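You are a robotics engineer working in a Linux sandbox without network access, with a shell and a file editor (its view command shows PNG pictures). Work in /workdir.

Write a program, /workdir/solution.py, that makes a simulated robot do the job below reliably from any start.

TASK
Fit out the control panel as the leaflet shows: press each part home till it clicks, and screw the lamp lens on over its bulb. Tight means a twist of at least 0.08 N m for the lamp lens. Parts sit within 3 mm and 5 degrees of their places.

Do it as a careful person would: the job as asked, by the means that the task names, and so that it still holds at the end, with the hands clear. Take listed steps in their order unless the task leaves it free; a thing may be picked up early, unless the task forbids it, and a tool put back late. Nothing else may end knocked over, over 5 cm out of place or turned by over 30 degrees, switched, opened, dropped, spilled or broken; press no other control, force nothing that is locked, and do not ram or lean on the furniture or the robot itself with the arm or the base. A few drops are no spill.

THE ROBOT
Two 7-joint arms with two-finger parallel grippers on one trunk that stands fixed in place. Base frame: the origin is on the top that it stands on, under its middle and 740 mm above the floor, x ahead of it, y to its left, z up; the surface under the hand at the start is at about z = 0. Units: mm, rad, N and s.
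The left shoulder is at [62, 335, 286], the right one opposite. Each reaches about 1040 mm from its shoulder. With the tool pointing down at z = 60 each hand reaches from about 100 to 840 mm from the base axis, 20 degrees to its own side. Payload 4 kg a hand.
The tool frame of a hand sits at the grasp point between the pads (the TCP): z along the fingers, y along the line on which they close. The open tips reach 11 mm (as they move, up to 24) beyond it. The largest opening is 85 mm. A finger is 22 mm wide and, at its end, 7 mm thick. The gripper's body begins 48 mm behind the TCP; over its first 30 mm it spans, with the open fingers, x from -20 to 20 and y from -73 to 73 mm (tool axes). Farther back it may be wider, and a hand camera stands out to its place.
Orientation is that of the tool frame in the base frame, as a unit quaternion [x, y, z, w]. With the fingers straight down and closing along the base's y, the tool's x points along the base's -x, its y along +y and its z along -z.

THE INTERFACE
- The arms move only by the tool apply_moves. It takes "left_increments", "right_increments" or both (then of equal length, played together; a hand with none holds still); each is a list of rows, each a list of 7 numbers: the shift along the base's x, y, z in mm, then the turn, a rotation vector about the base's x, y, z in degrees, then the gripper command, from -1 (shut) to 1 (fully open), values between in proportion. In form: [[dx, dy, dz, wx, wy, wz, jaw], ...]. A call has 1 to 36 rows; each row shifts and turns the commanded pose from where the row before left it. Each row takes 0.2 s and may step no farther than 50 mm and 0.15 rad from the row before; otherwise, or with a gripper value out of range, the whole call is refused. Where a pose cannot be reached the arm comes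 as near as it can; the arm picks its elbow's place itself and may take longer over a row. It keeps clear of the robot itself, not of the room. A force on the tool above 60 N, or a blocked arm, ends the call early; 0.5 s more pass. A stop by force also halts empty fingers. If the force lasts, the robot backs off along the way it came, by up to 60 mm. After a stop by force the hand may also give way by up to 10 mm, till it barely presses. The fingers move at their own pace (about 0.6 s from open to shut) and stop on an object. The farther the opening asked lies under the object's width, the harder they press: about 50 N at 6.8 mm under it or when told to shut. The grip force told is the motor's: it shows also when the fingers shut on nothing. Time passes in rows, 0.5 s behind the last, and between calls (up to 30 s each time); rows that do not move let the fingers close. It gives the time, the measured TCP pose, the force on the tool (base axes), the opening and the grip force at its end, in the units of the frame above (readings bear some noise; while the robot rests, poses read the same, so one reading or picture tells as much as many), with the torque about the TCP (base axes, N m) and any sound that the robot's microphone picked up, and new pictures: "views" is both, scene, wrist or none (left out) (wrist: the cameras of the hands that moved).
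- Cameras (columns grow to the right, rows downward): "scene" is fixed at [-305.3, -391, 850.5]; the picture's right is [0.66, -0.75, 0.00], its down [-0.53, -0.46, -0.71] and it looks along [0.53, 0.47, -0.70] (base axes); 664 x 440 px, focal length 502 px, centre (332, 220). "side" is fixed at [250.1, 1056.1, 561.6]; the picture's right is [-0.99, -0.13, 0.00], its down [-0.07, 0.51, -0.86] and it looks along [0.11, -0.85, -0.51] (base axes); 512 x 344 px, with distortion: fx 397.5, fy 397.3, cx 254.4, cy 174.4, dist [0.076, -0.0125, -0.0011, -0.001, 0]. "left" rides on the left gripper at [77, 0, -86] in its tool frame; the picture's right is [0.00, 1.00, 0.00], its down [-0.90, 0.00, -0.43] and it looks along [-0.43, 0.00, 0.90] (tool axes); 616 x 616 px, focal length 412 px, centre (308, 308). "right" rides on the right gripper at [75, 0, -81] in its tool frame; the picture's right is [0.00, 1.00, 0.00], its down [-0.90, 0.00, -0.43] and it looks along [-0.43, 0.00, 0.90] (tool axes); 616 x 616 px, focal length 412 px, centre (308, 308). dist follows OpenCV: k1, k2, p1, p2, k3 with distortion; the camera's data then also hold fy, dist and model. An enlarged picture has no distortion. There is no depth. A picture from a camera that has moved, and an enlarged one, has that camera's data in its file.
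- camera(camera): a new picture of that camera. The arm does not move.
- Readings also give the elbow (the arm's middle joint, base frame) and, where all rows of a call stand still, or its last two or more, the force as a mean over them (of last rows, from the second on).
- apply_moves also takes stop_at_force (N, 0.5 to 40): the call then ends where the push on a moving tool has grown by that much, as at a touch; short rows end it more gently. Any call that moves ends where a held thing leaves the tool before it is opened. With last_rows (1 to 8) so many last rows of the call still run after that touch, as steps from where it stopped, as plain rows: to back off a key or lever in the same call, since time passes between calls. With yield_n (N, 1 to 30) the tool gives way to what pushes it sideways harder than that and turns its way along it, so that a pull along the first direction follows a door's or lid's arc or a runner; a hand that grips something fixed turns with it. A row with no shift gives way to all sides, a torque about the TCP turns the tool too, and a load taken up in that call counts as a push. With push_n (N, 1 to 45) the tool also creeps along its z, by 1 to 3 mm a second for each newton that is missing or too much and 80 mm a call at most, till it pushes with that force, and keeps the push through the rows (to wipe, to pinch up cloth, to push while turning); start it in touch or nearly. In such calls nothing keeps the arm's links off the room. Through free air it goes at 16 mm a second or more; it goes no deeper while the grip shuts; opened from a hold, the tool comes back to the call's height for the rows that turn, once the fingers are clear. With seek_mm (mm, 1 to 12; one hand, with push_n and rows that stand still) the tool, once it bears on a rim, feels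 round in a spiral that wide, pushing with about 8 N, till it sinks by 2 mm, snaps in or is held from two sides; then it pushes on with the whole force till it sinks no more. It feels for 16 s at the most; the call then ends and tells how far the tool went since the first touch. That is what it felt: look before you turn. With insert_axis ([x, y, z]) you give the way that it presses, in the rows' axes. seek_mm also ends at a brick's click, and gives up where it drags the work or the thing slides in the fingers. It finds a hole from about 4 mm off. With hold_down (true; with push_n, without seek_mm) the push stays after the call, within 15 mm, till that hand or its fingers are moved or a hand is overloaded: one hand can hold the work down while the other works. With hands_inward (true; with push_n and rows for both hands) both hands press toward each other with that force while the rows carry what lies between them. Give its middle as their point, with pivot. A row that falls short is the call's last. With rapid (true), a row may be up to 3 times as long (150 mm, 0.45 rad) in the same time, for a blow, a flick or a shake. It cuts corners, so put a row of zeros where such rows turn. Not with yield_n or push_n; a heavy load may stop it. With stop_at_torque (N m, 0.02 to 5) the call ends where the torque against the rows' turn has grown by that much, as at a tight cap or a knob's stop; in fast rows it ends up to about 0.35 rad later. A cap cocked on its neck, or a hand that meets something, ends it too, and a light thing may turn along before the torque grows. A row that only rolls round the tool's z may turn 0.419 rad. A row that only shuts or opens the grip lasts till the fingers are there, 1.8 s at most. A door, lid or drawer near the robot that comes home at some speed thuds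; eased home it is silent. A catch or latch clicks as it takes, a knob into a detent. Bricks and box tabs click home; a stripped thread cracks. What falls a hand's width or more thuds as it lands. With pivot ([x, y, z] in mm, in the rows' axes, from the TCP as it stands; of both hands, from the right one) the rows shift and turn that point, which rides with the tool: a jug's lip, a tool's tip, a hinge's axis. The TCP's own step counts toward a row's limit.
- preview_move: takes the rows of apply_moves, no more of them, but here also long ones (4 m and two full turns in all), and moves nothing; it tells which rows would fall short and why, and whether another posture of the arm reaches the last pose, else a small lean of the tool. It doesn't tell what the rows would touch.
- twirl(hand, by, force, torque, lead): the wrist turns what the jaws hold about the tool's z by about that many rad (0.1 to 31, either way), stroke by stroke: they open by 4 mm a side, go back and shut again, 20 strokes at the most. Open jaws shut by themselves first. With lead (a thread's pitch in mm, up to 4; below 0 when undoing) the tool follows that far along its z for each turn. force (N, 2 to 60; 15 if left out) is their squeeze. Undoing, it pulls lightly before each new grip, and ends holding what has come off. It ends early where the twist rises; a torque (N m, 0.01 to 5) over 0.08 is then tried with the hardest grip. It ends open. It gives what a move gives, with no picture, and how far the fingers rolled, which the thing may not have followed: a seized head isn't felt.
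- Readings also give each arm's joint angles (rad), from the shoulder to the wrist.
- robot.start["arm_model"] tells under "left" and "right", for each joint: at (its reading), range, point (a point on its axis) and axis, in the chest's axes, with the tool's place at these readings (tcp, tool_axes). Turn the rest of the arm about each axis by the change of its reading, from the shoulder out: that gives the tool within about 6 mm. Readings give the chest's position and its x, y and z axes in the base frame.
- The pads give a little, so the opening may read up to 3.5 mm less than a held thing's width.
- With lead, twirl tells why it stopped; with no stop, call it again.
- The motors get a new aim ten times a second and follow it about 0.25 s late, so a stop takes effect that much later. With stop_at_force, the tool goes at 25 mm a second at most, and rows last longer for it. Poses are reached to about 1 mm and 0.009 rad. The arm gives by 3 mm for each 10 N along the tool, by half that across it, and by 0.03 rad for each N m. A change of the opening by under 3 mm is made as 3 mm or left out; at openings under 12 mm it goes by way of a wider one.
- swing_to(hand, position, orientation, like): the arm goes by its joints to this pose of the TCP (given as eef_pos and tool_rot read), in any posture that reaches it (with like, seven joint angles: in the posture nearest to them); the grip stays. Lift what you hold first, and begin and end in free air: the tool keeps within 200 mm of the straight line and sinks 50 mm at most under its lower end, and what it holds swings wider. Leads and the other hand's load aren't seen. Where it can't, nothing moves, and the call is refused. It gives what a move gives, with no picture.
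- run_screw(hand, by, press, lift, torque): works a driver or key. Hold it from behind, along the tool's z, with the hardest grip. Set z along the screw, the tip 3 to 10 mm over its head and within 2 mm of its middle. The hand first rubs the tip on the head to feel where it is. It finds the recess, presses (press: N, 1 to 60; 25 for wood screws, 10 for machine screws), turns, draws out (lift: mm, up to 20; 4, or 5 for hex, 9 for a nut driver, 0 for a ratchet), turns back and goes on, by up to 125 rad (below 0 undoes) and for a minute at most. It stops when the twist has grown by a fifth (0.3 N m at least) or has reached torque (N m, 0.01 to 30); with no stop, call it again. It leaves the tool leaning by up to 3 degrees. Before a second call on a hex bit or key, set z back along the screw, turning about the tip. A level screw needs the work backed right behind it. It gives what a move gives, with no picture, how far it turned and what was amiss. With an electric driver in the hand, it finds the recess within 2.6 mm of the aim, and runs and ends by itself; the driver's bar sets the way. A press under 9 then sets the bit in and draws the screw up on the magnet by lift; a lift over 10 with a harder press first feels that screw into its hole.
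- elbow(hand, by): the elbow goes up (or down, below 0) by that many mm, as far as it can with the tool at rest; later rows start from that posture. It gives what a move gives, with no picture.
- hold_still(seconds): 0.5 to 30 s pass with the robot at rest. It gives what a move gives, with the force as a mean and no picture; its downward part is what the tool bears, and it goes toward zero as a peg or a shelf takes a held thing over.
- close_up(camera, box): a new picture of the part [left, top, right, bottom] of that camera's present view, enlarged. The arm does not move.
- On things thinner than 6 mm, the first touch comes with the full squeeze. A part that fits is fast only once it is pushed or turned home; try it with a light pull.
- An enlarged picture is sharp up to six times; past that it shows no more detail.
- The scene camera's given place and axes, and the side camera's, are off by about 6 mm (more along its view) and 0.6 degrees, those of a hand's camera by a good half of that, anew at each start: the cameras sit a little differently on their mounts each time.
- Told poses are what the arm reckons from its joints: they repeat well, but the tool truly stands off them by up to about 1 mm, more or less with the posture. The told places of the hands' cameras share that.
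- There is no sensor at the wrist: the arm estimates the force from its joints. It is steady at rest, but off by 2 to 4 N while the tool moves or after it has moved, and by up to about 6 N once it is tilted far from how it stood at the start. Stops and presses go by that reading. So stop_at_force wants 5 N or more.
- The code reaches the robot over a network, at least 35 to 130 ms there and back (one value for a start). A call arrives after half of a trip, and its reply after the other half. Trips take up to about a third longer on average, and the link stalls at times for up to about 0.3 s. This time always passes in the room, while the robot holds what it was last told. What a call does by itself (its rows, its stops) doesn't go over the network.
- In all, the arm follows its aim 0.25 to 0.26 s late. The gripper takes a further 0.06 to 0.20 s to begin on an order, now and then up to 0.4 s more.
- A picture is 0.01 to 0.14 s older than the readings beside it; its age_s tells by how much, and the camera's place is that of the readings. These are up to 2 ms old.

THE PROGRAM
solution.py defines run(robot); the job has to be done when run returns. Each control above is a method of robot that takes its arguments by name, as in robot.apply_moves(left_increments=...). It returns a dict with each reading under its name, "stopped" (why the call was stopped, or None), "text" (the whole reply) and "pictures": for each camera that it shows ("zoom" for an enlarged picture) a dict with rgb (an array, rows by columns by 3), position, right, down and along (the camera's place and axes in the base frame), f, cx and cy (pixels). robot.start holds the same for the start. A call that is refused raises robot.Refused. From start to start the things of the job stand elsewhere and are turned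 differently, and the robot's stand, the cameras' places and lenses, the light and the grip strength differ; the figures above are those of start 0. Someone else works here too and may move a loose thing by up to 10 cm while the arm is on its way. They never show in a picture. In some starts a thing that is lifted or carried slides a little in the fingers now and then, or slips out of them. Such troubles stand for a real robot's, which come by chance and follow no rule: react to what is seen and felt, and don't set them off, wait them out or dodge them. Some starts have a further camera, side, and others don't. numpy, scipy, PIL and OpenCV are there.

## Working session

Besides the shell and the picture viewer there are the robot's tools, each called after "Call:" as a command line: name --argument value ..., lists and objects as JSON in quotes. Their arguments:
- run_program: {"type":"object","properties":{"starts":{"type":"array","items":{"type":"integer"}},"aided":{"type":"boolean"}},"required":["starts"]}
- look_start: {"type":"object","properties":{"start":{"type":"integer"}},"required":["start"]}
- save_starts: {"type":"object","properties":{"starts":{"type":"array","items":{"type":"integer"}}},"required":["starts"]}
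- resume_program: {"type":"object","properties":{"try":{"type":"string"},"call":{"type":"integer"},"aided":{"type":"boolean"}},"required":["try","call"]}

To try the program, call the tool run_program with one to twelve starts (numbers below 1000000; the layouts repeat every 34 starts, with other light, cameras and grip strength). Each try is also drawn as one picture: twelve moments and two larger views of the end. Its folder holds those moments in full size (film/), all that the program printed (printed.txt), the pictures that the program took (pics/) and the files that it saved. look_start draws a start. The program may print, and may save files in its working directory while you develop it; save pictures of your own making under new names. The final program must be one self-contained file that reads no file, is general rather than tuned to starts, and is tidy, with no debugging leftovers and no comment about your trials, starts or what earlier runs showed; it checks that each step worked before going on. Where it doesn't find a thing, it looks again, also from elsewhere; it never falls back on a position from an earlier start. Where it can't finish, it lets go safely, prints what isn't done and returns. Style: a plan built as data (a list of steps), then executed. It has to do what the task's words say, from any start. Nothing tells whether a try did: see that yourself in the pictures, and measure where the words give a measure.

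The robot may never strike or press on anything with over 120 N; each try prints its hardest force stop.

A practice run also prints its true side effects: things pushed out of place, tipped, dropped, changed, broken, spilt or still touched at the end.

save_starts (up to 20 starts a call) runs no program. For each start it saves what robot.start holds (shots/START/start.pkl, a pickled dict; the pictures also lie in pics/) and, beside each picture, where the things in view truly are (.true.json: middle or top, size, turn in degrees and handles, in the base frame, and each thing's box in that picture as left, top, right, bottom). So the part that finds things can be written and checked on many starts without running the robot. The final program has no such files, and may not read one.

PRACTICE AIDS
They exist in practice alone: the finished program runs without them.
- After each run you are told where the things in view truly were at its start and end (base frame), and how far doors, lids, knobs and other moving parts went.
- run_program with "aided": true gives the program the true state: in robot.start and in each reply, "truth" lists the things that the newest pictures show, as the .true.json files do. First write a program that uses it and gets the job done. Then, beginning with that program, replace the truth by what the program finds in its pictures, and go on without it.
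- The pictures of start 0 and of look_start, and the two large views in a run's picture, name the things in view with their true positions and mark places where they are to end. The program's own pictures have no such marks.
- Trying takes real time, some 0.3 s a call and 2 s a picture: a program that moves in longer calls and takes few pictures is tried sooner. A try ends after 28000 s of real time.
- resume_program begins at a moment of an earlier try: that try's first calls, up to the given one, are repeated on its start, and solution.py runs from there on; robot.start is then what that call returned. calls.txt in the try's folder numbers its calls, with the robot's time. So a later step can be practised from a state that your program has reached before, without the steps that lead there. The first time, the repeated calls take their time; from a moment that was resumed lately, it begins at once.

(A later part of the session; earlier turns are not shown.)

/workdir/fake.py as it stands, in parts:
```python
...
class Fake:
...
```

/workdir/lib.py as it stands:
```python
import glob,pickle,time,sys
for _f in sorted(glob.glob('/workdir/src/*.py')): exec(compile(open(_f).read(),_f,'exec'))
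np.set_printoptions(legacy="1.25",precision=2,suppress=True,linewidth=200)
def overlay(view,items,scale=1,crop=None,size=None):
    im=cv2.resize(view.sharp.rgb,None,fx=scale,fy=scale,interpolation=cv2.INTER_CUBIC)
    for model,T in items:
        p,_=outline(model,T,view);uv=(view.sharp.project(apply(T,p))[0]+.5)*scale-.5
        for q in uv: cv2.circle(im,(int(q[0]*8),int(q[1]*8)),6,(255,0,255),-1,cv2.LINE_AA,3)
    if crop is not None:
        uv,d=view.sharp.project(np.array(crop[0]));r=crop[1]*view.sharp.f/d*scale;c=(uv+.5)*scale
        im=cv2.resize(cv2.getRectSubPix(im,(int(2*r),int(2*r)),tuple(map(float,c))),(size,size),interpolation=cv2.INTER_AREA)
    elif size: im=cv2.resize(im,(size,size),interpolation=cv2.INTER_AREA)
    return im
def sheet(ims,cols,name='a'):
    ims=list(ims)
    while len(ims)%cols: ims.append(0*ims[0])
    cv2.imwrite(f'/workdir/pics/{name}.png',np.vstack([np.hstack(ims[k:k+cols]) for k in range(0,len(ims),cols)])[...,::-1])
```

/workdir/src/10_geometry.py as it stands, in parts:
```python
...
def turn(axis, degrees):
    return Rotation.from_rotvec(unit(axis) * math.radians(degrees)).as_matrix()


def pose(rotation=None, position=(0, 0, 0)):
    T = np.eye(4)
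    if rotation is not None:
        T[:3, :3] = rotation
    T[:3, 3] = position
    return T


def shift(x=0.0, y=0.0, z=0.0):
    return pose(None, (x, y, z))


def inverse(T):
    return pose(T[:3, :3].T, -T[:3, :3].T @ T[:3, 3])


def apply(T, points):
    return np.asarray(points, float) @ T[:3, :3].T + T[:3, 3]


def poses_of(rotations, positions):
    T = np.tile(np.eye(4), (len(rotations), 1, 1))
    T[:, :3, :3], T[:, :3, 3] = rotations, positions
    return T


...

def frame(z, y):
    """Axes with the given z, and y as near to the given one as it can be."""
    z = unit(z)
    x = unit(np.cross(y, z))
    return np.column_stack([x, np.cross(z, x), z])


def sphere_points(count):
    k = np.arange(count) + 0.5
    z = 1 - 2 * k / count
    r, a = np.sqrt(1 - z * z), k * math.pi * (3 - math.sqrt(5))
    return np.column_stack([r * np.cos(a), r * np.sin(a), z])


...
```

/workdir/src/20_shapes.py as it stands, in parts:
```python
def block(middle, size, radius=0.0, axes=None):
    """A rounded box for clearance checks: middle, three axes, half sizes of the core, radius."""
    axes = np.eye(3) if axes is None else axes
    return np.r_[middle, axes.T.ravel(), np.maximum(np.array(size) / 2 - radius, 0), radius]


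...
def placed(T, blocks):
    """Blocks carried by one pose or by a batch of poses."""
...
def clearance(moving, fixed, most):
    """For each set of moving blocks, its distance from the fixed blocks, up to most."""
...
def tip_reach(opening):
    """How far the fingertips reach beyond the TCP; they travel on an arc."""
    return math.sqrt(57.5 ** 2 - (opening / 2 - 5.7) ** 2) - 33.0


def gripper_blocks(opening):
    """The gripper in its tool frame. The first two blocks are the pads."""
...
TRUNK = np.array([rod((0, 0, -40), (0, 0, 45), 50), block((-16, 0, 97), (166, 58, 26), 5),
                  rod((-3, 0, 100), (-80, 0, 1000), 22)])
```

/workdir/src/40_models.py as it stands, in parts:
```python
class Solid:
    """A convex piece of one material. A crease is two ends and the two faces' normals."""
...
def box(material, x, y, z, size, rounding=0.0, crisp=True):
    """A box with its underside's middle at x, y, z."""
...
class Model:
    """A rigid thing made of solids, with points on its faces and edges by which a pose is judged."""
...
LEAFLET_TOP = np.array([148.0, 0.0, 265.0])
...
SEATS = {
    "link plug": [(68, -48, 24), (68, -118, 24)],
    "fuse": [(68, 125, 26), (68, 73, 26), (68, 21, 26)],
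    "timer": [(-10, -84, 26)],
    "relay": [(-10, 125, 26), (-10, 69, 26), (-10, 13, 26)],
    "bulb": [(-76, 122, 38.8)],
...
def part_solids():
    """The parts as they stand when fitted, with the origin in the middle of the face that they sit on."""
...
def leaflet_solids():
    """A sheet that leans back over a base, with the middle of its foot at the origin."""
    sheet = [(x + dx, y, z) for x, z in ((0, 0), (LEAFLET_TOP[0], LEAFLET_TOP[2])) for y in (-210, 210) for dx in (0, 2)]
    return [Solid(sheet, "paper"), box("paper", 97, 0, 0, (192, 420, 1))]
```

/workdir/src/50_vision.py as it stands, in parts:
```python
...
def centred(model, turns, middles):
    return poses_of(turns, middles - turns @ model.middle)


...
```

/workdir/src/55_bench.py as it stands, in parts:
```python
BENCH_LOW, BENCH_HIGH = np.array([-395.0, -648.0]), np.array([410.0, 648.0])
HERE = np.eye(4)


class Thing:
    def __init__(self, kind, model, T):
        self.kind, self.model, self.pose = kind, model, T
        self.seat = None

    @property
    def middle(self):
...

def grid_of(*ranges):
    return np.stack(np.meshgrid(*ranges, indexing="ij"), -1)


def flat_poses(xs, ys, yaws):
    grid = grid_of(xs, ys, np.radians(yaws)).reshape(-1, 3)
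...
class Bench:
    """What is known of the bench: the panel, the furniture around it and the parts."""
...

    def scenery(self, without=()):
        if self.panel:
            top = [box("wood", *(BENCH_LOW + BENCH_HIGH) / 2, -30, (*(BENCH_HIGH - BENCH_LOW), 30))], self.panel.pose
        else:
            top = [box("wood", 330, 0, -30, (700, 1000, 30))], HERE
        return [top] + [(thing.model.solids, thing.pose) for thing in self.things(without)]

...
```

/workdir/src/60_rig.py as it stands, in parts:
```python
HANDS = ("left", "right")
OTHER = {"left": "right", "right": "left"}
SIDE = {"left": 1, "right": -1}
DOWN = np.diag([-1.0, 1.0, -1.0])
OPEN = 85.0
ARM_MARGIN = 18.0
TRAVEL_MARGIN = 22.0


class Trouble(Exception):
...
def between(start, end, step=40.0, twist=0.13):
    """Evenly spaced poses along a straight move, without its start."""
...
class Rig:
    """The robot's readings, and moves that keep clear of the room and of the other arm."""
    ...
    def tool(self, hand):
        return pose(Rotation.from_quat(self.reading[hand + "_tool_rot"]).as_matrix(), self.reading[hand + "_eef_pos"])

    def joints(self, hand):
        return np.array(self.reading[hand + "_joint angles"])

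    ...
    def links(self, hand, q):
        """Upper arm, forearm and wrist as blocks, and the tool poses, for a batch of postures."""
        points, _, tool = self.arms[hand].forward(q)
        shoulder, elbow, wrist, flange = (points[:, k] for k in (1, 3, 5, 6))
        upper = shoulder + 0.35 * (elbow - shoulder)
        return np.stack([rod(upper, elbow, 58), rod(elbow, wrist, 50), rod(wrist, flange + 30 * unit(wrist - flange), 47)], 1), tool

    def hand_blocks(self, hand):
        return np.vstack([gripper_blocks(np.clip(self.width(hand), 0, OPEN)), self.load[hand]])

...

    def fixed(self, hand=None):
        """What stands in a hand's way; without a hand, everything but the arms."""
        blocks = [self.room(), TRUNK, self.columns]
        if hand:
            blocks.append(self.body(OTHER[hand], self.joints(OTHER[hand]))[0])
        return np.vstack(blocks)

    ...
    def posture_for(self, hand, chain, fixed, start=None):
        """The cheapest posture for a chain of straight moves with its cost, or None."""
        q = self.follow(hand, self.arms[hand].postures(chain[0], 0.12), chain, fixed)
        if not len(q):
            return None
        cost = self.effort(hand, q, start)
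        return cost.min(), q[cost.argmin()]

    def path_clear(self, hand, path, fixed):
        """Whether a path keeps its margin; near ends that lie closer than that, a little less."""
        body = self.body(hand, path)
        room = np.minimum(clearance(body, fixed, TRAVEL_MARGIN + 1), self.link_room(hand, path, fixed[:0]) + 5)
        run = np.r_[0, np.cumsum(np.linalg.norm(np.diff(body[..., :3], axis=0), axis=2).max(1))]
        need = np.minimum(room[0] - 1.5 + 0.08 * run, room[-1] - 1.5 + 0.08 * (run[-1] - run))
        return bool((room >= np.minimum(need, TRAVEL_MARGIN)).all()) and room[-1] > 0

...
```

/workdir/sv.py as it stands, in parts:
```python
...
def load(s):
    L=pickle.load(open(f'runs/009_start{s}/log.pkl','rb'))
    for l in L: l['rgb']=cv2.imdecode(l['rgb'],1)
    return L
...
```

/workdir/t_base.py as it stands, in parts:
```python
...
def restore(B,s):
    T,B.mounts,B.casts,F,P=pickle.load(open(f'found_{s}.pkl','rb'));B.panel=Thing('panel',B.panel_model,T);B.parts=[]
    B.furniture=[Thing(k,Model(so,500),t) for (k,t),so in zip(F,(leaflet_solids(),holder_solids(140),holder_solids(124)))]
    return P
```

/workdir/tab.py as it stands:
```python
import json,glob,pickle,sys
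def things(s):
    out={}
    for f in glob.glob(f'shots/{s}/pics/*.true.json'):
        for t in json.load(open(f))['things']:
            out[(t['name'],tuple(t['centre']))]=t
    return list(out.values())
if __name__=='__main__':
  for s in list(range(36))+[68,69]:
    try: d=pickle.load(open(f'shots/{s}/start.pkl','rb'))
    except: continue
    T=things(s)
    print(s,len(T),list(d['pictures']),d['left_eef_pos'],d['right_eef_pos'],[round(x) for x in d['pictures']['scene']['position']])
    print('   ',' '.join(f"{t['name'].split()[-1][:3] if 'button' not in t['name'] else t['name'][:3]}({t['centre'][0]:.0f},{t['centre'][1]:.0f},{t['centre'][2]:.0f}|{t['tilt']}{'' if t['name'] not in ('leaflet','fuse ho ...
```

View /workdir/start0/pics/000_scene.png

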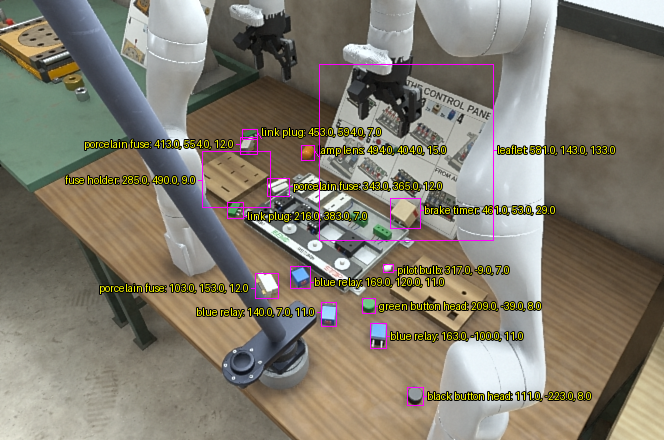

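```bash
cd /workdir && free -m && cat /sys/fs/cgroup/memory.max 2>/dev/null; cat > t_reach.py <<'E'
exec(open('lib.py').read())
import tab
exec(open('fake.py').read())
F=Fake(0);rig=Rig(F,lambda:np.array([block((350,0,-50),(1000,2400,100))]))
for s in range(34):
    T=tab.things(s);h=[t for t in T if 'holder' in t['name']]
    print(s,[(t['name'][:4],t['centre'][:2],t['yaw']) for t in h],[ (t['centre'][:2]) for t in T if t['name']=='leaflet'])
fixed=rig.fixed()
t=time.time()
for x in (194,244,260,310,338,388):
    row=''
    for y in range(-380,381,20):
        c=''
        for h in HANDS:
            n=sum(rig.posture_for(h,[pose(turn(Z,a)@DOWN,(x,y,z)) for z in (140,55)],fixed) is not None for a in (0,90,180,270))
            c+=str(n) if n else '.'
        row+=c+' '
    print(x,row)
print(time.time()-t)
E
python3 t_reach.py
```

```text
               total        used        free      shared  buff/cache   available
Mem:            3984         274        3786          13          96        3710
Swap:              0           0           0
0 [('fuse', [285.0, 490.0], -90.0)] [[581.0, 143.0]]
1 [('fuse', [285.0, 190.0], -90.0)] [[574.0, -179.0]]
2 [('rela', [330.0, -330.0], -90.0)] [[604.0, -23.0]]
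3 [('rela', [330.0, -330.0], -90.0)] [[578.0, -111.0]]
4 [('rela', [330.0, -380.0], -90.0)] [[587.0, -145.0]]
5 [('rela', [330.0, -530.0], -90.0)] [[598.0, -255.0]]
6 [('fuse', [235.0, 240.0], -90.0)] [[534.0, -99.0]]
7 [('rela', [330.0, -430.0], -90.0)] [[609.0, -140.0]]
8 [('fuse', [324.0, 493.0], -89.0)] [[614.0, 128.0]]
9 [('rela', [330.0, -230.0], -90.0)] [[604.0, 141.0]]
10 [('rela', [379.0, -267.0], -90.0)] [[573.0, -38.0]]
11 [('rela', [280.0, -280.0], -90.0)] [[543.0, -6.0]]
12 [('rela', [330.0, -330.0], -90.0)] [[621.0, -6.0]]
13 [('rela', [330.0, -280.0], -90.0)] [[558.0, 9.0]]
14 [('rela', [330.0, -430.0], -90.0)] [[584.0, -85.0]]
15 [('fuse', [285.0, 390.0], -90.0)] [[599.0, -25.0]]
16 [('rela', [366.0, -201.0], -92.0)] [[561.0, 76.0]]
17 [('rela', [330.0, -330.0], -90.0)] [[593.0, -95.0]]
18 [('rela', [264.0, -79.0], -95.0)] [[555.0, 277.0]]
19 [('rela', [330.0, -280.0], -90.0)] [[583.0, 63.0]]
20 [('rela', [330.0, -330.0], -90.0)] [[585.0, -36.0]]
21 [('rela', [330.0, -230.0], -90.0)] [[601.0, 50.0]]
22 [('rela', [330.0, -230.0], -90.0)] [[612.0, 139.0]]
23 [('rela', [324.0, -336.0], -86.0)] [[596.0, 61.0]]
24 [('rela', [330.0, -530.0], -90.0), ('fuse', [288.0, 69.0], -87.0)] [[603.0, -183.0]]
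25 [('fuse', [199.0, 266.0], -93.0)] [[620.0, -18.0]]
26 [('rela', [306.0, -331.0], -100.0)] [[554.0, -22.0]]
27 [('rela', [330.0, -330.0], -90.0)] [[608.0, 75.0]]
28 [('rela', [330.0, -230.0], -90.0), ('fuse', [285.0, 390.0], -90.0)] [[597.0, 145.0]]
29 [('rela', [330.0, -230.0], -90.0)] [[601.0, 150.0]]
30 [('rela', [330.0, -130.0], -90.0)] [[588.0, 214.0]]
31 [('rela', [337.0, -234.0], -96.0)] [[604.0, -5.0]]
32 [('rela', [330.0, -530.0], -90.0)] [[568.0, -196.0]]
33 [('rela', [330.0, -230.0], -90.0)] [[597.0, 47.0]]
194 .. 4. 4. 4. 4. 4. 4. 4. 4. 4. 4. 4. 4. 4. 44 44 44 44 44 44 44 44 44 44 44 .4 .4 .4 .4 .4 .4 .4 .4 .4 .4 .4 .4 .4 .. 
244 .. .. 4. 4. 4. 4. 4. 4. 4. 4. 4. 4. 44 44 44 44 44 44 44 44 44 44 44 44 44 44 44 .4 .4 .4 .4 .4 .4 .4 .4 .4 .4 .. .. 
260 .. .. 4. 4. 4. 4. 4. 4. 4. 4. 4. 44 44 44 44 44 44 44 44 44 44 44 44 44 44 44 44 44 .4 .4 .4 .4 .4 .4 .4 .4 .4 .. .. 
310 .4 .4 .. 4. 44 44 44 44 44 44 44 44 44 44 44 44 44 44 44 44 44 44 44 44 44 44 44 44 44 44 44 44 44 44 44 .4 .. 4. 4. 
338 .4 .4 .4 .4 44 44 44 44 44 44 44 44 44 44 44 44 44 44 44 44 44 44 44 44 44 44 44 44 44 44 44 44 44 44 44 4. 4. 4. 4. 
388 .4 .4 .4 .4 .4 44 44 44 44 44 44 44 44 44 44 44 44 44 44 44 44 44 44 44 44 44 44 44 44 44 44 44 44 44 4. 4. 4. 4. 4. 
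21.566665172576904
```

```bash
cd /workdir && python3 - <<'E'
import pickle,glob,numpy as np
np.set_printoptions(precision=1,suppress=True,linewidth=200)
for s in (0,1,5,6,7,9,12,14,16,18,24,28):
    d=pickle.load(open(f'found_{s}.pkl','rb'));print(s,d[0][:3,3],[ (k,T[:2,3]) for k,T in d[3]][:1], [d[1][h][:3,3] for h in d[1]])
d=pickle.load(open('shots/0/start.pkl','rb'));print(d.keys());print({k:(v if k!='rgb' else v.shape) for k,v in d['pictures']['left'].items()})
for s in (1,5,18,33):
    d=pickle.load(open(f'shots/{s}/start.pkl','rb'));p=d['pictures']['left'];print(p['rgb'].shape,p['f'],p['cx'],p['cy'],d['chest position'],p.get('dist'))
E
cat runs/009_start0/calls.txt | head -12; cat t_base.py
```

```text
0 [320.6 178.5  -0.3] [('leaflet', array([487.4, 131. ]))] [array([-2.7, -2. , -0.7]), array([  3.7,   0.7, -13.5])]
1 [ 319.9 -120.9   -0.3] [('leaflet', array([ 479.3, -183.2]))] [array([-4.1, -0.1, -0.5]), array([ 1.7,  4.7, -4.1])]
5 [ 320.7 -220.3    0.1] [('leaflet', array([ 505.9, -248.3]))] [array([-2.1, -3.3,  4.8]), array([ 1.4,  2.4, -5.1])]
6 [269.6 -70.2   0.3] [('leaflet', array([ 442.5, -124. ]))] [array([-2.5, -0.3,  6.4]), array([-1.6, -1.5,  5.3])]
7 [ 320.4 -119.5   -0. ] [('leaflet', array([ 514.9, -153.5]))] [array([ 0.5, -0.4, -0.3]), array([-0.2, -0.8, -2.9])]
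9 [319.4  80.    0.1] [('leaflet', array([507.3, 125.7]))] [array([-1.5,  3.5,  6.2]), array([3.5, 3.1, 7.2])]
12 [319.9 -20.6  -0.3] [('leaflet', array([528.4,  -5.5]))] [array([ 2.4, -0.7, -3.2]), array([-6.1,  1.4, -3.8])]
14 [ 321.1 -121.    -0.1] [('leaflet', array([489.8, -80.2]))] [array([ -2.5,  -1.6, -10.4]), array([1.6, 0.5, 5.4])]
16 [320.1  80.1  -0.2] [('leaflet', array([471.7,  50.5]))] [array([-1.6,  3.2,  1.7]), array([-0.6,  1.1, -2. ])]
18 [270.8 228.7  -0. ] [('leaflet', array([464.2, 282.1]))] [array([-1.6,  1.1,  3.3]), array([-1.5, -2.2, -5.9])]
24 [ 320.  -220.4   -0.1] [('leaflet', array([ 508.8, -191.8]))] [array([ 1. ,  2.8, -5. ]), array([ 2.6, -1.8,  3.5])]
28 [319.2  79.5   0.1] [('leaflet', array([500.1, 136.9]))] [array([-1.8, -5.1,  5. ]), array([3.5, 4.3, 1.6])]
dict_keys(['stopped', 'text', 'clock', 'left_eef_pos', 'left_tool_rot', 'left_force', 'left_ft_torque', 'left_grip_width', 'left_finger_force', 'left_joint angles', 'left_elbow', 'right_eef_pos', 'right_tool_rot', 'right_force', 'right_ft_torque', 'right_grip_width', 'right_finger_force', 'right_joint angles', 'right_elbow', 'chest position', 'chest axes', 'pictures', 'arm_model'])
{'position': array([358.8, 452.6, 354.5]), 'right': array([ 0.,  1., -0.]), 'down': array([ 0.9, -0. ,  0.4]), 'along': array([ 0.4, -0. , -0.9]), 'f': 412.5, 'cx': 308.0, 'cy': 308.0, 'age_s': 0.029, 'rgb': (616, 616, 3)}
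(616, 616, 3) 412.5 308.0 308.0 [0.1, -0.0, 285.9] None
(616, 616, 3) 412.5 308.0 308.0 [0.1, 0.1, 286.0] None
(616, 616, 3) 412.5 308.0 308.0 [-0.1, -0.0, 285.9] None
(616, 616, 3) 412.5 308.0 308.0 [0.1, -0.0, 285.7] None
1 4.7 s apply_moves
2 6.7 s swing_to
3 8.7 s swing_to
4 15.4 s swing_to
5 16.5 s hold_still
6 16.6 s close_up
7 19.9 s apply_moves
8 21.0 s hold_still
9 21.1 s close_up
10 24.9 s swing_to
11 26.0 s hold_still
12 26.1 s close_up
exec(open('t_find.py').read().split("if __name__")[0])
def restore(B,s):
    T,B.mounts,B.casts,F,P=pickle.load(open(f'found_{s}.pkl','rb'));B.panel=Thing('panel',B.panel_model,T);B.parts=[]
    B.furniture=[Thing(k,Model(so,500),t) for (k,t),so in zip(F,(leaflet_solids(),holder_solids(140),holder_solids(124)))]
    return P
```

```bash
cd /workdir && cat > src/45_grips.py <<'E'
# Where pads may bear on a part: the closing axis, the width, half the face's breadth, the face's span along
# the part's axis, and the span that the pads must keep to.
ANYWHERE = (-99, 99)
FACES = {
    "link plug": [(X, 14, 18, (1, 18), ANYWHERE), (Y, 38, 6, (1, 18), ANYWHERE)],
    "fuse": [(Y, 17, 19, (12, 26), (13, 99)), (X, 44, 6, (12, 26), (13, 99)),
             (X, 54, 10, (1, 10), ANYWHERE), (Y, 24, 25, (1, 10), ANYWHERE)],
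    "timer": [(X, 44, 20, (1, 44), ANYWHERE), (Y, 44, 20, (1, 44), ANYWHERE)],
    "relay": [(X, 28, 10, (0, 35), ANYWHERE), (Y, 22, 13, (0, 35), ANYWHERE)],
    "bulb": [(Y, 14, 4, (0, 11), ANYWHERE), (Y, 9, 3.5, (-7.5, -1), (-99, -0.7))],
    "lens": [(Y, 29, 5, (0, 28), ANYWHERE)],
    "green button": [(Y, 27, 5, (0, 15), ANYWHERE)],
    "black button": [(Y, 27, 5, (0, 15), ANYWHERE)],
    "red button": [(Y, 40, 5, (9, 17.5), ANYWHERE)],
}
# By how many degrees a part may be turned about its axis and still be the same.
SYMMETRY = {"link plug": 180, "fuse": 180, "timer": 360, "relay": 180}
ROUND = 30
LEAST_SPARE = 3.0


def spins(kind):
    return [pose(turn(Z, angle)) for angle in range(0, 360, SYMMETRY.get(kind, ROUND))]


def tidied(kind, T, like=None):
    """The pose that looks the same as T and lies nearest to another; round parts else get a level y axis."""
    if kind not in SYMMETRY:
        level = np.cross(Z, T[:3, 2]) + 1e-3 * Y if like is None else like[:3, 1]
        return pose(frame(T[:3, 2], level), T[:3, 3])
    return T if like is None else max((T @ spin for spin in spins(kind)), key=lambda S: S[:3, 0] @ like[:3, 0])


def grips_of(kind, model):
    """All ways to hold a part: the tool's pose in the part's frame, the width, how well the pads bear,
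    how much of the part's top stays bare, and whether the grip serves for fitting the part."""
    batches, top = [], model.middle[2] + model.size[2] / 2
    for (closing, width, half, span, bounds), angle, side in itertools.product(FACES[kind], range(-165, 181, 15), (1, -1)):
        R = frame(turn(closing, angle) @ -Z, side * closing)
        patch = grid_of(np.linspace(-half, half, 9), np.linspace(*span, 16))
        patch = (patch[..., :1] * np.cross(closing, Z) + patch[..., 1:] * Z) @ R
        middle, nearest = patch.mean((0, 1)), patch[..., 2].min()
        tips = grid_of(middle[0] + np.arange(-18, 19, 2), [0], nearest + np.arange(4.5, 34, 1.5)).reshape(-1, 3)
        under = patch - tips[:, None, None]
        under = (np.abs(under[..., 0]) < 11) & (under[..., 2] < -0.5)
        even = (under & under[:, ::-1]).mean((1, 2))
        area = 2 * half * np.ptp(span) * ((even + under.mean((1, 2))) / 2 if kind in SYMMETRY else even)
        heights = (tips[:, None] + [[-11, 0, 0], [11, 0, 0], [-11, 0, -37], [11, 0, -37]]) @ R[2]
        good = ((area > 35) & (heights.min(1) > bounds[0]) & (heights.max(1) < bounds[1])
                & (tips[:, 2] - (model.corners @ R[:, 2]).min() < 42))
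        aside = np.abs(tips[:, 0] - middle[0])
        batch = np.zeros(good.sum(), [("pose", float, (4, 4)), ("width", float), ("merit", float), ("bare", float), ("fits", bool)])
        batch["pose"] = poses_of(np.tile(R, (len(tips), 1, 1)), (tips - Z * tip_reach(width)) @ R.T)[good]
        batch["width"] = width
        batch["merit"] = (np.sqrt(np.minimum(area / 320, 1)) - aside / 200)[good]
        batch["bare"] = top if width > 34 else (top - heights.max(1))[good]
        batch["fits"] = (abs(angle) <= (0 if kind == "lens" else 30)) & (aside < 1)[good] & (heights.min(1) > 1.5)[good]
        batches.append(batch)
    grips = np.concatenate(batches)
    if kind in SYMMETRY:
        return grips
    turns = np.array(spins(kind)[:180 // ROUND]).repeat(len(grips), 0)
    grips = np.tile(grips, 180 // ROUND)
    grips["pose"] = turns @ grips["pose"]
    return grips


def closing_blocks(width, spare):
    """The room that the gripper takes while it closes on a part from this much to spare on either side."""
    opening = min(width + 2 * spare, OPEN)
    blocks = gripper_blocks(opening)
    blocks[:, 2] += tip_reach(width) - tip_reach(opening)
    blocks[:2, 1] -= np.sign(blocks[:2, 1]) * (opening - width) / 4
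    blocks[:2, 13] += (opening - width) / 4
    return blocks


def grip_room(grips, T, obstacles, spare=LEAST_SPARE, most=6.0):
    """For each grip on a part at the pose T, how far the gripper stays from the obstacles."""
    room = np.zeros(len(grips))
    for width in np.unique(grips["width"]):
        own, blocks = np.flatnonzero(grips["width"] == width), closing_blocks(width, spare)
        room[own] = clearance(placed(T @ grips["pose"][own], blocks[:2]), obstacles, most)
        own = own[room[own] > 0]
        if len(own):
            room[own] = np.minimum(room[own], clearance(placed(T @ grips["pose"][own], blocks[2:]), obstacles, most + 1) - 1)
    return room


def widest_spare(grip, T, obstacles):
    """How far the fingers can open beyond a grip without coming nearer to anything."""
    need = min(grip_room(grip[None], T, obstacles)[0] - 0.1, 2.5)
    return next((spare for spare in (8.0, 6.0, 4.5) if grip_room(grip[None], T, obstacles, spare)[0] > need), LEAST_SPARE)
E
python3 - <<'E'
import re
p='/workdir/src/55_bench.py';s=open(p).read()
g='''def grid_of(*ranges):
    return np.stack(np.meshgrid(*ranges, indexing="ij"), -1)


'''
s=s.replace(g,'');open(p,'w').write(s)
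p='/workdir/src/10_geometry.py';s=open(p).read()
s=s.replace('def sphere_points',g+'def sphere_points');open(p,'w').write(s)
p='/workdir/src/60_rig.py';s=open(p).read()
s=s.replace('OPEN = 85.0\n','');open(p,'w').write(s)
p='/workdir/src/20_shapes.py';s=open(p).read()
s=s.replace('TRUNK = ','OPEN = 85.0\nTRUNK = ');open(p,'w').write(s)
E
cat > t_g.py <<'E'
exec(open('lib.py').read())
for k,so in part_solids().items():
    t=time.time();g=grips_of(k,Model(so));print(k,len(g),g['fits'].sum(),g['merit'].max(),g['merit'][g['fits']].max(),g.nbytes/1e6,time.time()-t)
E
python3 t_g.py
```

```text
link plug 25886 132 1.0 0.9291292967074066 3.960558 0.11255621910095215
fuse 23252 108 0.9189577616170981 0.8662759535954913 3.557556 0.21095824241638184
timer 31600 384 1.0 1.0 4.8348 0.10595893859863281
relay 29722 376 1.0 1.0 4.547466 0.10725831985473633
bulb 52104 60 0.5244044240850758 0.45414755311462374 7.971912 0.1055910587310791
lens 68568 180 0.9354143466934853 0.875 10.490904 0.0635373592376709
green button 58740 216 0.6846531968814576 0.5929270612815711 8.98722 0.05561375617980957
black button 58740 216 0.6846531968814576 0.5929270612815711 8.98722 0.05582594871520996
red button 41988 336 0.5153882032022076 0.5153882032022076 6.424164 0.05326724052429199
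```

```bash
cd /workdir && python3 - <<'E'
p='/workdir/src/40_models.py';s=open(p).read()
s=s.replace('''    return [Solid(sheet, "paper"), box("paper", 97, 0, 0, (192, 420, 1))]''','''    sheet, axes = Solid(sheet, "paper"), frame(LEAFLET_TOP, Y)
    sheet.block = block(LEAFLET_TOP / 2 + 17 * axes[:, 0], (40, 432, np.linalg.norm(LEAFLET_TOP) + 12), 0, axes)
    return [sheet, box("paper", 97, 0, 0, (192, 420, 1))]''')
open(p,'w').write(s)
p='/workdir/src/55_bench.py';s=open(p).read()
s=s.replace('''HERE = np.eye(4)
''','''HERE = np.eye(4)
TOP = block((350, 0, -100), (1600, 2800, 200))
# Beside the panel's origin: the wall, and what may stand on the neighbours' benches.
SURROUNDINGS = np.array([block((620, 0, 500), (400, 2800, 1000))]
                        + [block((100, s * 1000, 65), (1200, 680, 130)) for s in (-1, 1)]
                        + [block((350, s * 1000, 140), (500, 680, 280)) for s in (-1, 1)])
UNSEEN = np.array([block((350, 0, 30), (1000, 2400, 60)), block((700, 0, 140), (520, 1300, 290)),
                   block((900, 0, 500), (360, 2400, 1000))])
''')
s=s.replace('''        self.seat = None
''','''        self.seat = self.hand = self.grip = None
''')
s=s.replace('''    def scenery(self''','''    def obstacles(self, without=()):
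        return np.vstack([thing.blocks for thing in self.things(without) if not thing.hand])

    def room(self):
        """Everything that the arms must keep clear of."""
        if not self.furniture:
            return np.vstack([TOP, UNSEEN])
        return np.vstack([TOP, placed(self.panel.pose, SURROUNDINGS), self.obstacles()])

    def seat(self, kind, number):
        return self.panel.pose @ shift(*SEATS[kind][number])

    def scenery(self''')
open(p,'w').write(s)
p='/workdir/src/10_geometry.py';s=open(p).read()
s=s.replace('''def frame(z, y)''','''def turn_between(A, B):
    """By how many degrees poses differ in attitude."""
    return np.degrees(np.arccos(np.clip(((A[..., :3, :3] * B[..., :3, :3]).sum((-1, -2)) - 1) / 2, -1, 1)))


def raised(T, height):
    return shift(z=height) @ T


def backed(T, distance):
    return T @ shift(z=-distance)


def frame(z, y)''')
open(p,'w').write(s)
p='/workdir/src/60_rig.py';s=open(p).read()
s=s.replace('''TRAVEL_MARGIN = 22.0
''','''TRAVEL_MARGIN = 22.0
LOW_AIR = block((350, 0, 0), (1600, 2800, 90))
''')
s=s.replace('''        room = np.minimum(clearance(body, fixed, TRAVEL_MARGIN + 1), self''','''        room = np.minimum(clearance(body, np.vstack([fixed, LOW_AIR]), TRAVEL_MARGIN + 1), self''')
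s=s.replace('''    def fixed(self''','''    def own_blocks(self):
        """The whole robot as it stands, without what it holds."""
        return np.vstack([TRUNK, self.columns] + [self.links(hand, self.joints(hand))[0][0] for hand in HANDS]
                         + [placed(self.tool(hand), gripper_blocks(np.clip(self.width(hand), 0, OPEN))) for hand in HANDS])

    def fixed(self''')
open(p,'w').write(s)
E
cat > src/65_choices.py <<'E'
# How far above its seat a part is when it first can touch the panel's fittings.
LEAD_IN = {"link plug": 8.8, "fuse": 10.5, "timer": 10.0, "relay": 8.2, "bulb": 9.0, "lens": 27.0,
           "green button": 8.3, "black button": 8.3, "red button": 8.3}
STAND_OFF = 45.0


def slant_of(tools):
    return np.degrees(np.arccos(np.clip(-tools[..., 2, 2], -1, 1)))


def pick_chain(tool):
    """The straight way in to a grip, from where the hand looks at the part."""
    return [backed(tool, max(70, (92 - tool[2, 3]) / -tool[2, 2])), tool]


def seat_chain(kind, tool):
    return [raised(tool, LEAD_IN[kind] + 60), tool]


def over_bench(grips, T):
    """Which grips on a part at the pose T keep the gripper off the bench's top."""
    good, up = np.zeros(len(grips), bool), (T @ grips["pose"])[:, 2]
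    for width in np.unique(grips["width"]):
        own, blocks = grips["width"] == width, closing_blocks(width, 5)
        low = up[own, 3:] + up[own, :3] @ blocks[:, :3].T - blocks[:, 15]
        for k in range(3):
            low -= np.abs(up[own, :3] @ blocks[:, 3 * k + 3:3 * k + 6].T) * blocks[:, 12 + k]
        good[own] = (low[:, :2].min(1) > 1.5) & (low[:, 2:].min(1) > 6)
    return good


def best_of_each(grips, scores):
    """The best grip of each attitude and width with its score, the best first."""
    order = np.argsort(-scores)[:np.isfinite(scores).sum()]
    keys = np.column_stack([grips["pose"][order, :3, 1:3].reshape(-1, 6).round(2) + 0.0, grips["width"][order]])
    return [(scores[k], grips[k]) for k in order[np.sort(np.unique(keys, axis=0, return_index=True)[1])]]


class Choices:
    """Chooses grips, hands and places for bringing one part to one seat, or just out of the way."""

    def __init__(self, rig, bench, part, seat=None):
        self.rig, self.bench, self.part, self.seat = rig, bench, part, seat
        self.grips = grips_of(part.kind, part.model)
        self.obstacles = np.vstack([bench.obstacles([part]), TRUNK, rig.columns])
        self.fixed, self.costs = rig.fixed(), {}

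    def cost(self, hand, chain):
        """The effort of going to a chain of straight moves; infinite where the arm can't follow it."""
        key = hand, *(chain[-1][:3] * [10, 10, 10, 0.05]).round().ravel()
        if key not in self.costs:
            self.costs[key] = (self.rig.posture_for(hand, chain, self.fixed) or [np.inf])[0]
        return self.costs[key]

    def seating(self, hand, grip):
        """The best pose of the part in its seat for this hand and grip, or None."""
        options = []
        for T in self.seat @ np.array(spins(self.part.kind)):
            cost = self.cost(hand, seat_chain(self.part.kind, T @ grip["pose"]))
            if np.isfinite(cost) and (room := grip_room(grip[None], T, self.obstacles, 4.5, 10)[0]) > 0.5:
                options.append((cost - room / 3, T))
        return min(options, key=lambda option: option[0])[1] if options else None

    def takeover(self, taker, held, like=None):
        """The score and the grip by which a hand best takes the part from the other, to fit it; or None."""
        grips = self.grips[self.grips["fits"]]
        giver = np.vstack([placed(backed(held["pose"], d), closing_blocks(held["width"], 4.5)) for d in (0, 15, 40)])
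        room = grip_room(grips, HERE, giver, 4.5)
        scores = grips["merit"] + np.minimum(room, 4.5) / 10 - slant_of(grips["pose"]) / 50
        if like is not None:
            scores += 0.5 * (turn_between(grips["pose"], like) < 22)
        for score, grip in best_of_each(grips, np.where(room > 1.5, scores, -np.inf))[:14]:
            way = placed(np.array([backed(grip["pose"], d) for d in (12, 28, STAND_OFF)]), closing_blocks(grip["width"], 4.5))
            if clearance(way, giver, 3).min() > 1.5 and self.seating(taker, grip) is not None:
                return score, grip
        return None

    def candidates(self, usable, bonus, looking):
        """Grips by which the part can be taken where it lies, with their scores."""
        tools = self.part.pose @ self.grips["pose"]
        scores = self.grips["merit"] + bonus - 0.4 * (slant_of(tools) / 45) ** 2
        if looking:
            scores += 0.15 * (turn_between(tools, self.rig.tool(looking)) < 22)
        usable = np.flatnonzero(usable & (slant_of(tools) < 62))
        usable = usable[over_bench(self.grips[usable], self.part.pose)]
        room = grip_room(self.grips[usable], self.part.pose, self.obstacles)
        scores = np.where(room > 0.8, scores[usable] + 0.25 * np.sqrt(np.clip(room, 0, 4)), -np.inf)
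        return best_of_each(self.grips[usable], scores)

    def pick(self, looking=None):
        """The best hand and grip for picking the part up, and what follows: fit, pass or shift."""
        bare, options = self.grips["bare"], []
        ways = [("shift", True, -0.6)]
        if self.seat is not None:
            pin_side = self.grips["pose"][:, 2, 0] < 0.3
            ways += [("fit", self.grips["fits"], 1.0), ("pass", (bare > 9) & pin_side, np.minimum(bare, 20) / 20 - 0.6)]
        for way, usable, bonus in ways[::-1]:
            best = max([option[0] for option in options], default=-np.inf)
            if way == "shift" and best > 0.9:
                continue
            for score, grip in self.candidates(usable, bonus, looking)[:40]:
                if score < max([option[0] for option in options], default=-np.inf):
                    break
                chain = pick_chain(self.part.pose @ grip["pose"])
                path = placed(np.array(between(*chain, 15.0)[:-1]), closing_blocks(grip["width"], LEAST_SPARE))
                if clearance(path, self.obstacles, 2).min() < 0.8:
                    continue
                for hand in HANDS:
                    cost = self.cost(hand, chain)
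                    cost += max(np.linalg.norm(self.part.middle - self.rig.arms[hand].shoulder) - 550, 0) / 50
                    if not np.isfinite(cost) or way == "fit" and self.seating(hand, grip) is None:
                        continue
                    if way != "pass" or self.takeover(OTHER[hand], grip):
                        options.append((score - 0.02 * cost + 0.05 * (hand == looking), hand, grip, way))
        return max(options, key=lambda option: option[0])[1:] if options else None

    def meeting(self, giver, taking):
        """The pose of the giving hand at which the other one can come in to its grip, or None."""
        taker, relative = OTHER[giver], inverse(self.part.grip["pose"]) @ taking["pose"]
        vee = frame(-Z - relative[:3, 2] - 0.01 * X, Z - relative[:3, 2])
        facing = frame(Z, -SIDE[giver] * Y)
        angles = grid_of(range(-60, 61, 20), (-30, -15, 0, 15, 30), (-60, -30, 0, 30, 60)).reshape(-1, 3)
        turns = Rotation.from_euler("ZXY", angles, degrees=True).as_matrix() @ facing @ vee.T
        places = grid_of((260, 330, 400), range(-300, 301, 75), (115, 150, 200, 260)).reshape(-1, 3)
        beside = np.abs(apply(inverse(self.bench.panel.pose), places)[:, 1]) > 200
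        merit = (-places[:, 2] / 50 + beside - np.linalg.norm(places - self.rig.tool(giver)[:3, 3], axis=1) / 400)[:, None]
        merit = (merit - np.abs(angles) @ [0.01, 0.02, 0.02]).ravel()
        tools = poses_of(np.tile(turns, (len(places), 1, 1)), places.repeat(len(turns), 0))
        for hand, own in ((giver, tools), (taker, tools @ backed(relative, STAND_OFF / 2))):
            span = np.linalg.norm(own[:, :3, 3] - 290 * own[:, :3, 2] - self.rig.arms[hand].shoulder, axis=1)
            merit -= np.maximum(np.abs(span - 480) - 170, 0) / 15
        pair = np.vstack([self.rig.hand_blocks(giver), placed(relative, gripper_blocks(OPEN))])
        order = np.argsort(-merit)[:600]
        order, options = order[clearance(placed(tools[order], pair), np.vstack([self.fixed, LOW_AIR]), 30) > 25], []
        for k in order[:150]:
            chains = {giver: [tools[k], backed(tools[k], 70)], taker: [backed(tools[k] @ relative, STAND_OFF + 15), tools[k] @ relative]}
            postures = {hand: self.rig.posture_for(hand, chains[hand], self.fixed) for hand in HANDS}
            if all(postures.values()):
                left, right = (self.rig.links(hand, postures[hand][1])[0] for hand in HANDS)
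                if clearance(left, right[0], 40)[0] > 35:
                    options.append((merit[k] - 0.3 * sum(cost for cost, _ in postures.values()), tools[k]))
            if len(options) == 12:
                break
        return max(options, key=lambda option: option[0])[1] if options else None

    def resting(self):
        """A free place on the bench where the part in the hand can be laid, as the tool's pose; or None."""
        part, grip = self.part, self.part.grip
        steady = [R for R in CUBE_TURNS if abs(R[2, 2]) < 0.5 or part.model.low[2] > -1]
        steady.sort(key=lambda R: (R @ grip["pose"][:3, 2])[2] - 0.9 * (R[2, 2] > 0.5) + 0.5 * (R[2, 2] < -0.5))
        spots = apply(self.bench.panel.pose, grid_of(range(-220, 240, 20), range(-500, 501, 20), [40]).reshape(-1, 3))
        free = clearance(np.array([block(spot, (2, 2, 80)) for spot in spots])[:, None], self.obstacles, 75)
        merit = free / 25 - np.linalg.norm(spots - part.middle, axis=1) / 400
        for arm in self.rig.arms.values():
            merit += 1.5 * (np.abs(np.linalg.norm((spots - arm.shoulder)[:, :2], axis=1) - 480) < 185)
        spots = spots[np.argsort(-merit)][free[np.argsort(-merit)] > part.model.radius + 8][:25]
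        for R in steady[::4]:
            if part.kind not in SYMMETRY and abs(R[2, 2]) < 0.5:
                R = frame(X, Y) @ frame(Z, grip["pose"][:3, 1] * np.sign(grip["pose"][0, 2] + 1e-6)).T
            for spot in spots:
                options = []
                for yaw in range(0, 360, 45):
                    T = centred(part.model, (turn(Z, yaw) @ R)[None], spot)[0]
                    T[2, 3] = -(part.model.corners @ R[2]).min()
                    if slant_of(T @ grip["pose"]) < 62 and over_bench(grip[None], raised(T, 4))[0] \
                            and grip_room(grip[None], T, self.obstacles, 8, 12)[0] > 10:
                        options.append((self.cost(part.hand, pick_chain(T @ grip["pose"])), T @ grip["pose"]))
                if options and np.isfinite(min(cost for cost, _ in options)):
                    return min(options, key=lambda option: option[0])[1]
        return None
E
cat > t_plan.py <<'E'
exec(open('t_base.py').read())
exec(open('fake.py').read())
B=Bench()
for s in map(int,sys.argv[1:]):
    P=restore(B,s);B.parts=[Thing(k,B.models[k],tidied(k,T)) for k,T in P]
    F=Fake(s);rig=Rig(F,B.room);n={}
    for kind in SEATS:
      for p in [p for p in B.parts if p.kind==kind]:
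        i=n[kind]=n.get(kind,-1)+1
        t=time.time();C=Choices(rig,B,p,B.seat(kind,i));r=C.pick();t1=time.time()
        if not r: print(s,kind,p.middle.round(),'NONE');continue
        h,g,way=r;T=p.pose@g['pose'];txt=''
        if way=='pass':
            p.hand,p.grip=h,g;sc,g2=C.takeover(OTHER[h],g);M=C.meeting(h,g2)
            txt=f"take w{g2['width']:.0f} m{g2['merit']:.2f} sc{sc:.2f} sl{slant_of(g2['pose']):.0f} meet {M[:3,3] if M is not None else None}"
        if way=='shift':
            p.hand,p.grip=h,g;M=C.resting();txt=f"rest {M[:3,3].round() if M is not None else None}"
        print(s,kind,p.middle.round(),h,way,f"w{g['width']:.0f} m{g['merit']:.2f} bare{g['bare']:.0f} slant{slant_of(T):.0f} room{grip_room(g[None],p.pose,C.obstacles)[0]:.1f}",txt,f'{t1-t:.1f} {time.time()-t1:.1f}',flush=True)
        p.hand=None;p.pose=B.seat(kind,i)
E
python3 t_plan.py 0 18
```

```text
0 link plug [456. 597.   6.] left pass w38 m0.56 bare19 slant1 room6.0 take w14 m0.93 sc1.38 sl0 meet [400. -75. 115.] 0.2 0.3
0 link plug [215. 385.   6.] right pass w38 m0.37 bare19 slant14 room3.7 take w14 m0.93 sc1.38 sl0 meet [400. -75. 150.] 0.2 0.4
0 fuse [343. 358.  11.] left pass w54 m0.68 bare28 slant8 room6.0 take w17 m0.70 sc0.85 sl15 meet [400. 300. 115.] 0.4 0.4
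0 fuse [411. 558.  10.] left pass w54 m0.68 bare28 slant7 room6.0 take w17 m0.87 sc1.32 sl0 meet [400. 300. 115.] 0.3 0.3
0 fuse [108. 150.  10.] right pass w54 m0.68 bare28 slant4 room6.0 take w17 m0.87 sc1.32 sl0 meet [400. -75. 115.] 0.3 0.5
0 timer [464.  51.  31.] right pass w44 m1.00 bare45 slant0 room6.0 take w44 m0.47 sc0.57 sl15 meet [400. -75. 115.] 0.3 0.3
0 relay [167. 112.  11.] right pass w28 m0.79 bare19 slant1 room2.0 take w22 m0.98 sc1.43 sl0 meet [400. -75. 115.] 0.2 0.3
0 relay [169. -98.  13.] left pass w28 m0.89 bare19 slant2 room6.0 take w22 m0.98 sc1.43 sl0 meet [400. -75. 115.] 0.2 0.4
0 relay [135.   2.  12.] left pass w28 m0.79 bare19 slant2 room6.0 take w22 m0.98 sc1.43 sl0 meet [400. 300. 115.] 0.2 0.3
0 bulb [313.  -9.   7.] left pass w9 m0.33 bare17 slant1 room6.0 take w14 m0.41 sc0.86 sl0 meet [400. -75. 115.] 0.4 0.3
0 lens [496. 403.  14.] left pass w29 m0.56 bare21 slant16 room2.3 take w29 m0.88 sc1.22 sl0 meet [400. 225. 115.] 0.3 0.4
0 green button [210. -41.  10.] right fit w27 m0.59 bare-24 slant1 room6.0  0.8 0.0
0 black button [ 111. -223.   10.] left fit w27 m0.51 bare-28 slant16 room6.0  0.6 0.0
0 red button [ 301. -315.   13.] right fit w40 m0.52 bare24 slant13 room6.0  3.6 0.0
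18 link plug [330. 570.   6.] left pass w38 m0.56 bare19 slant3 room6.0 take w14 m0.93 sc1.38 sl0 meet [400.   0. 115.] 0.2 0.3
18 link plug [392. 447.   7.] left pass w38 m0.65 bare19 slant2 room6.0 take w14 m0.93 sc1.38 sl0 meet [400.   0. 115.] 0.2 0.3
18 fuse [318. 701.  10.] left pass w54 m0.62 bare28 slant24 room6.0 take w44 m0.56 sc0.71 sl15 meet [400.   0. 115.] 0.5 0.3
18 fuse [190. 701.  10.] left pass w54 m0.66 bare28 slant10 room6.0 take w17 m0.87 sc1.32 sl0 meet [400. 300. 115.] 0.3 0.3
18 fuse [196. 420.  16.] NONE
18 timer [  -7. -173.   24.] left pass w44 m1.00 bare45 slant2 room6.0 take w44 m1.00 sc1.45 sl0 meet [400. 300. 115.] 0.2 0.3
18 relay [111.  59.  11.] left pass w28 m0.49 bare25 slant15 room3.0 take w22 m1.00 sc1.15 sl15 meet [400. 300. 115.] 0.3 0.3
18 relay [362. -56.  12.] left pass w28 m0.89 bare19 slant1 room5.9 take w22 m0.98 sc1.43 sl0 meet [400.   0. 115.] 0.2 0.3
18 relay [103. -19.  12.] right shift w28 m0.86 bare-9 slant30 room6.0 rest [137. -25.  28.] 0.2 0.1
18 bulb [322.   3.   9.] NONE
18 lens [-42. 382.  13.] left pass w29 m0.32 bare12 slant45 room6.0 take w29 m0.47 sc0.62 sl0 meet [400.   0. 115.] 0.4 0.3
18 green button [ 297. -229.    9.] right fit w27 m0.59 bare-24 slant1 room6.0  0.7 0.0
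18 black button [ 139. -147.    8.] left fit w27 m0.51 bare-28 slant14 room6.0  1.2 0.0
18 red button [260.  42.  15.] left pass w40 m0.52 bare24 slant2 room6.0 take w40 m0.52 sc0.97 sl0 meet None 0.6 0.1
```

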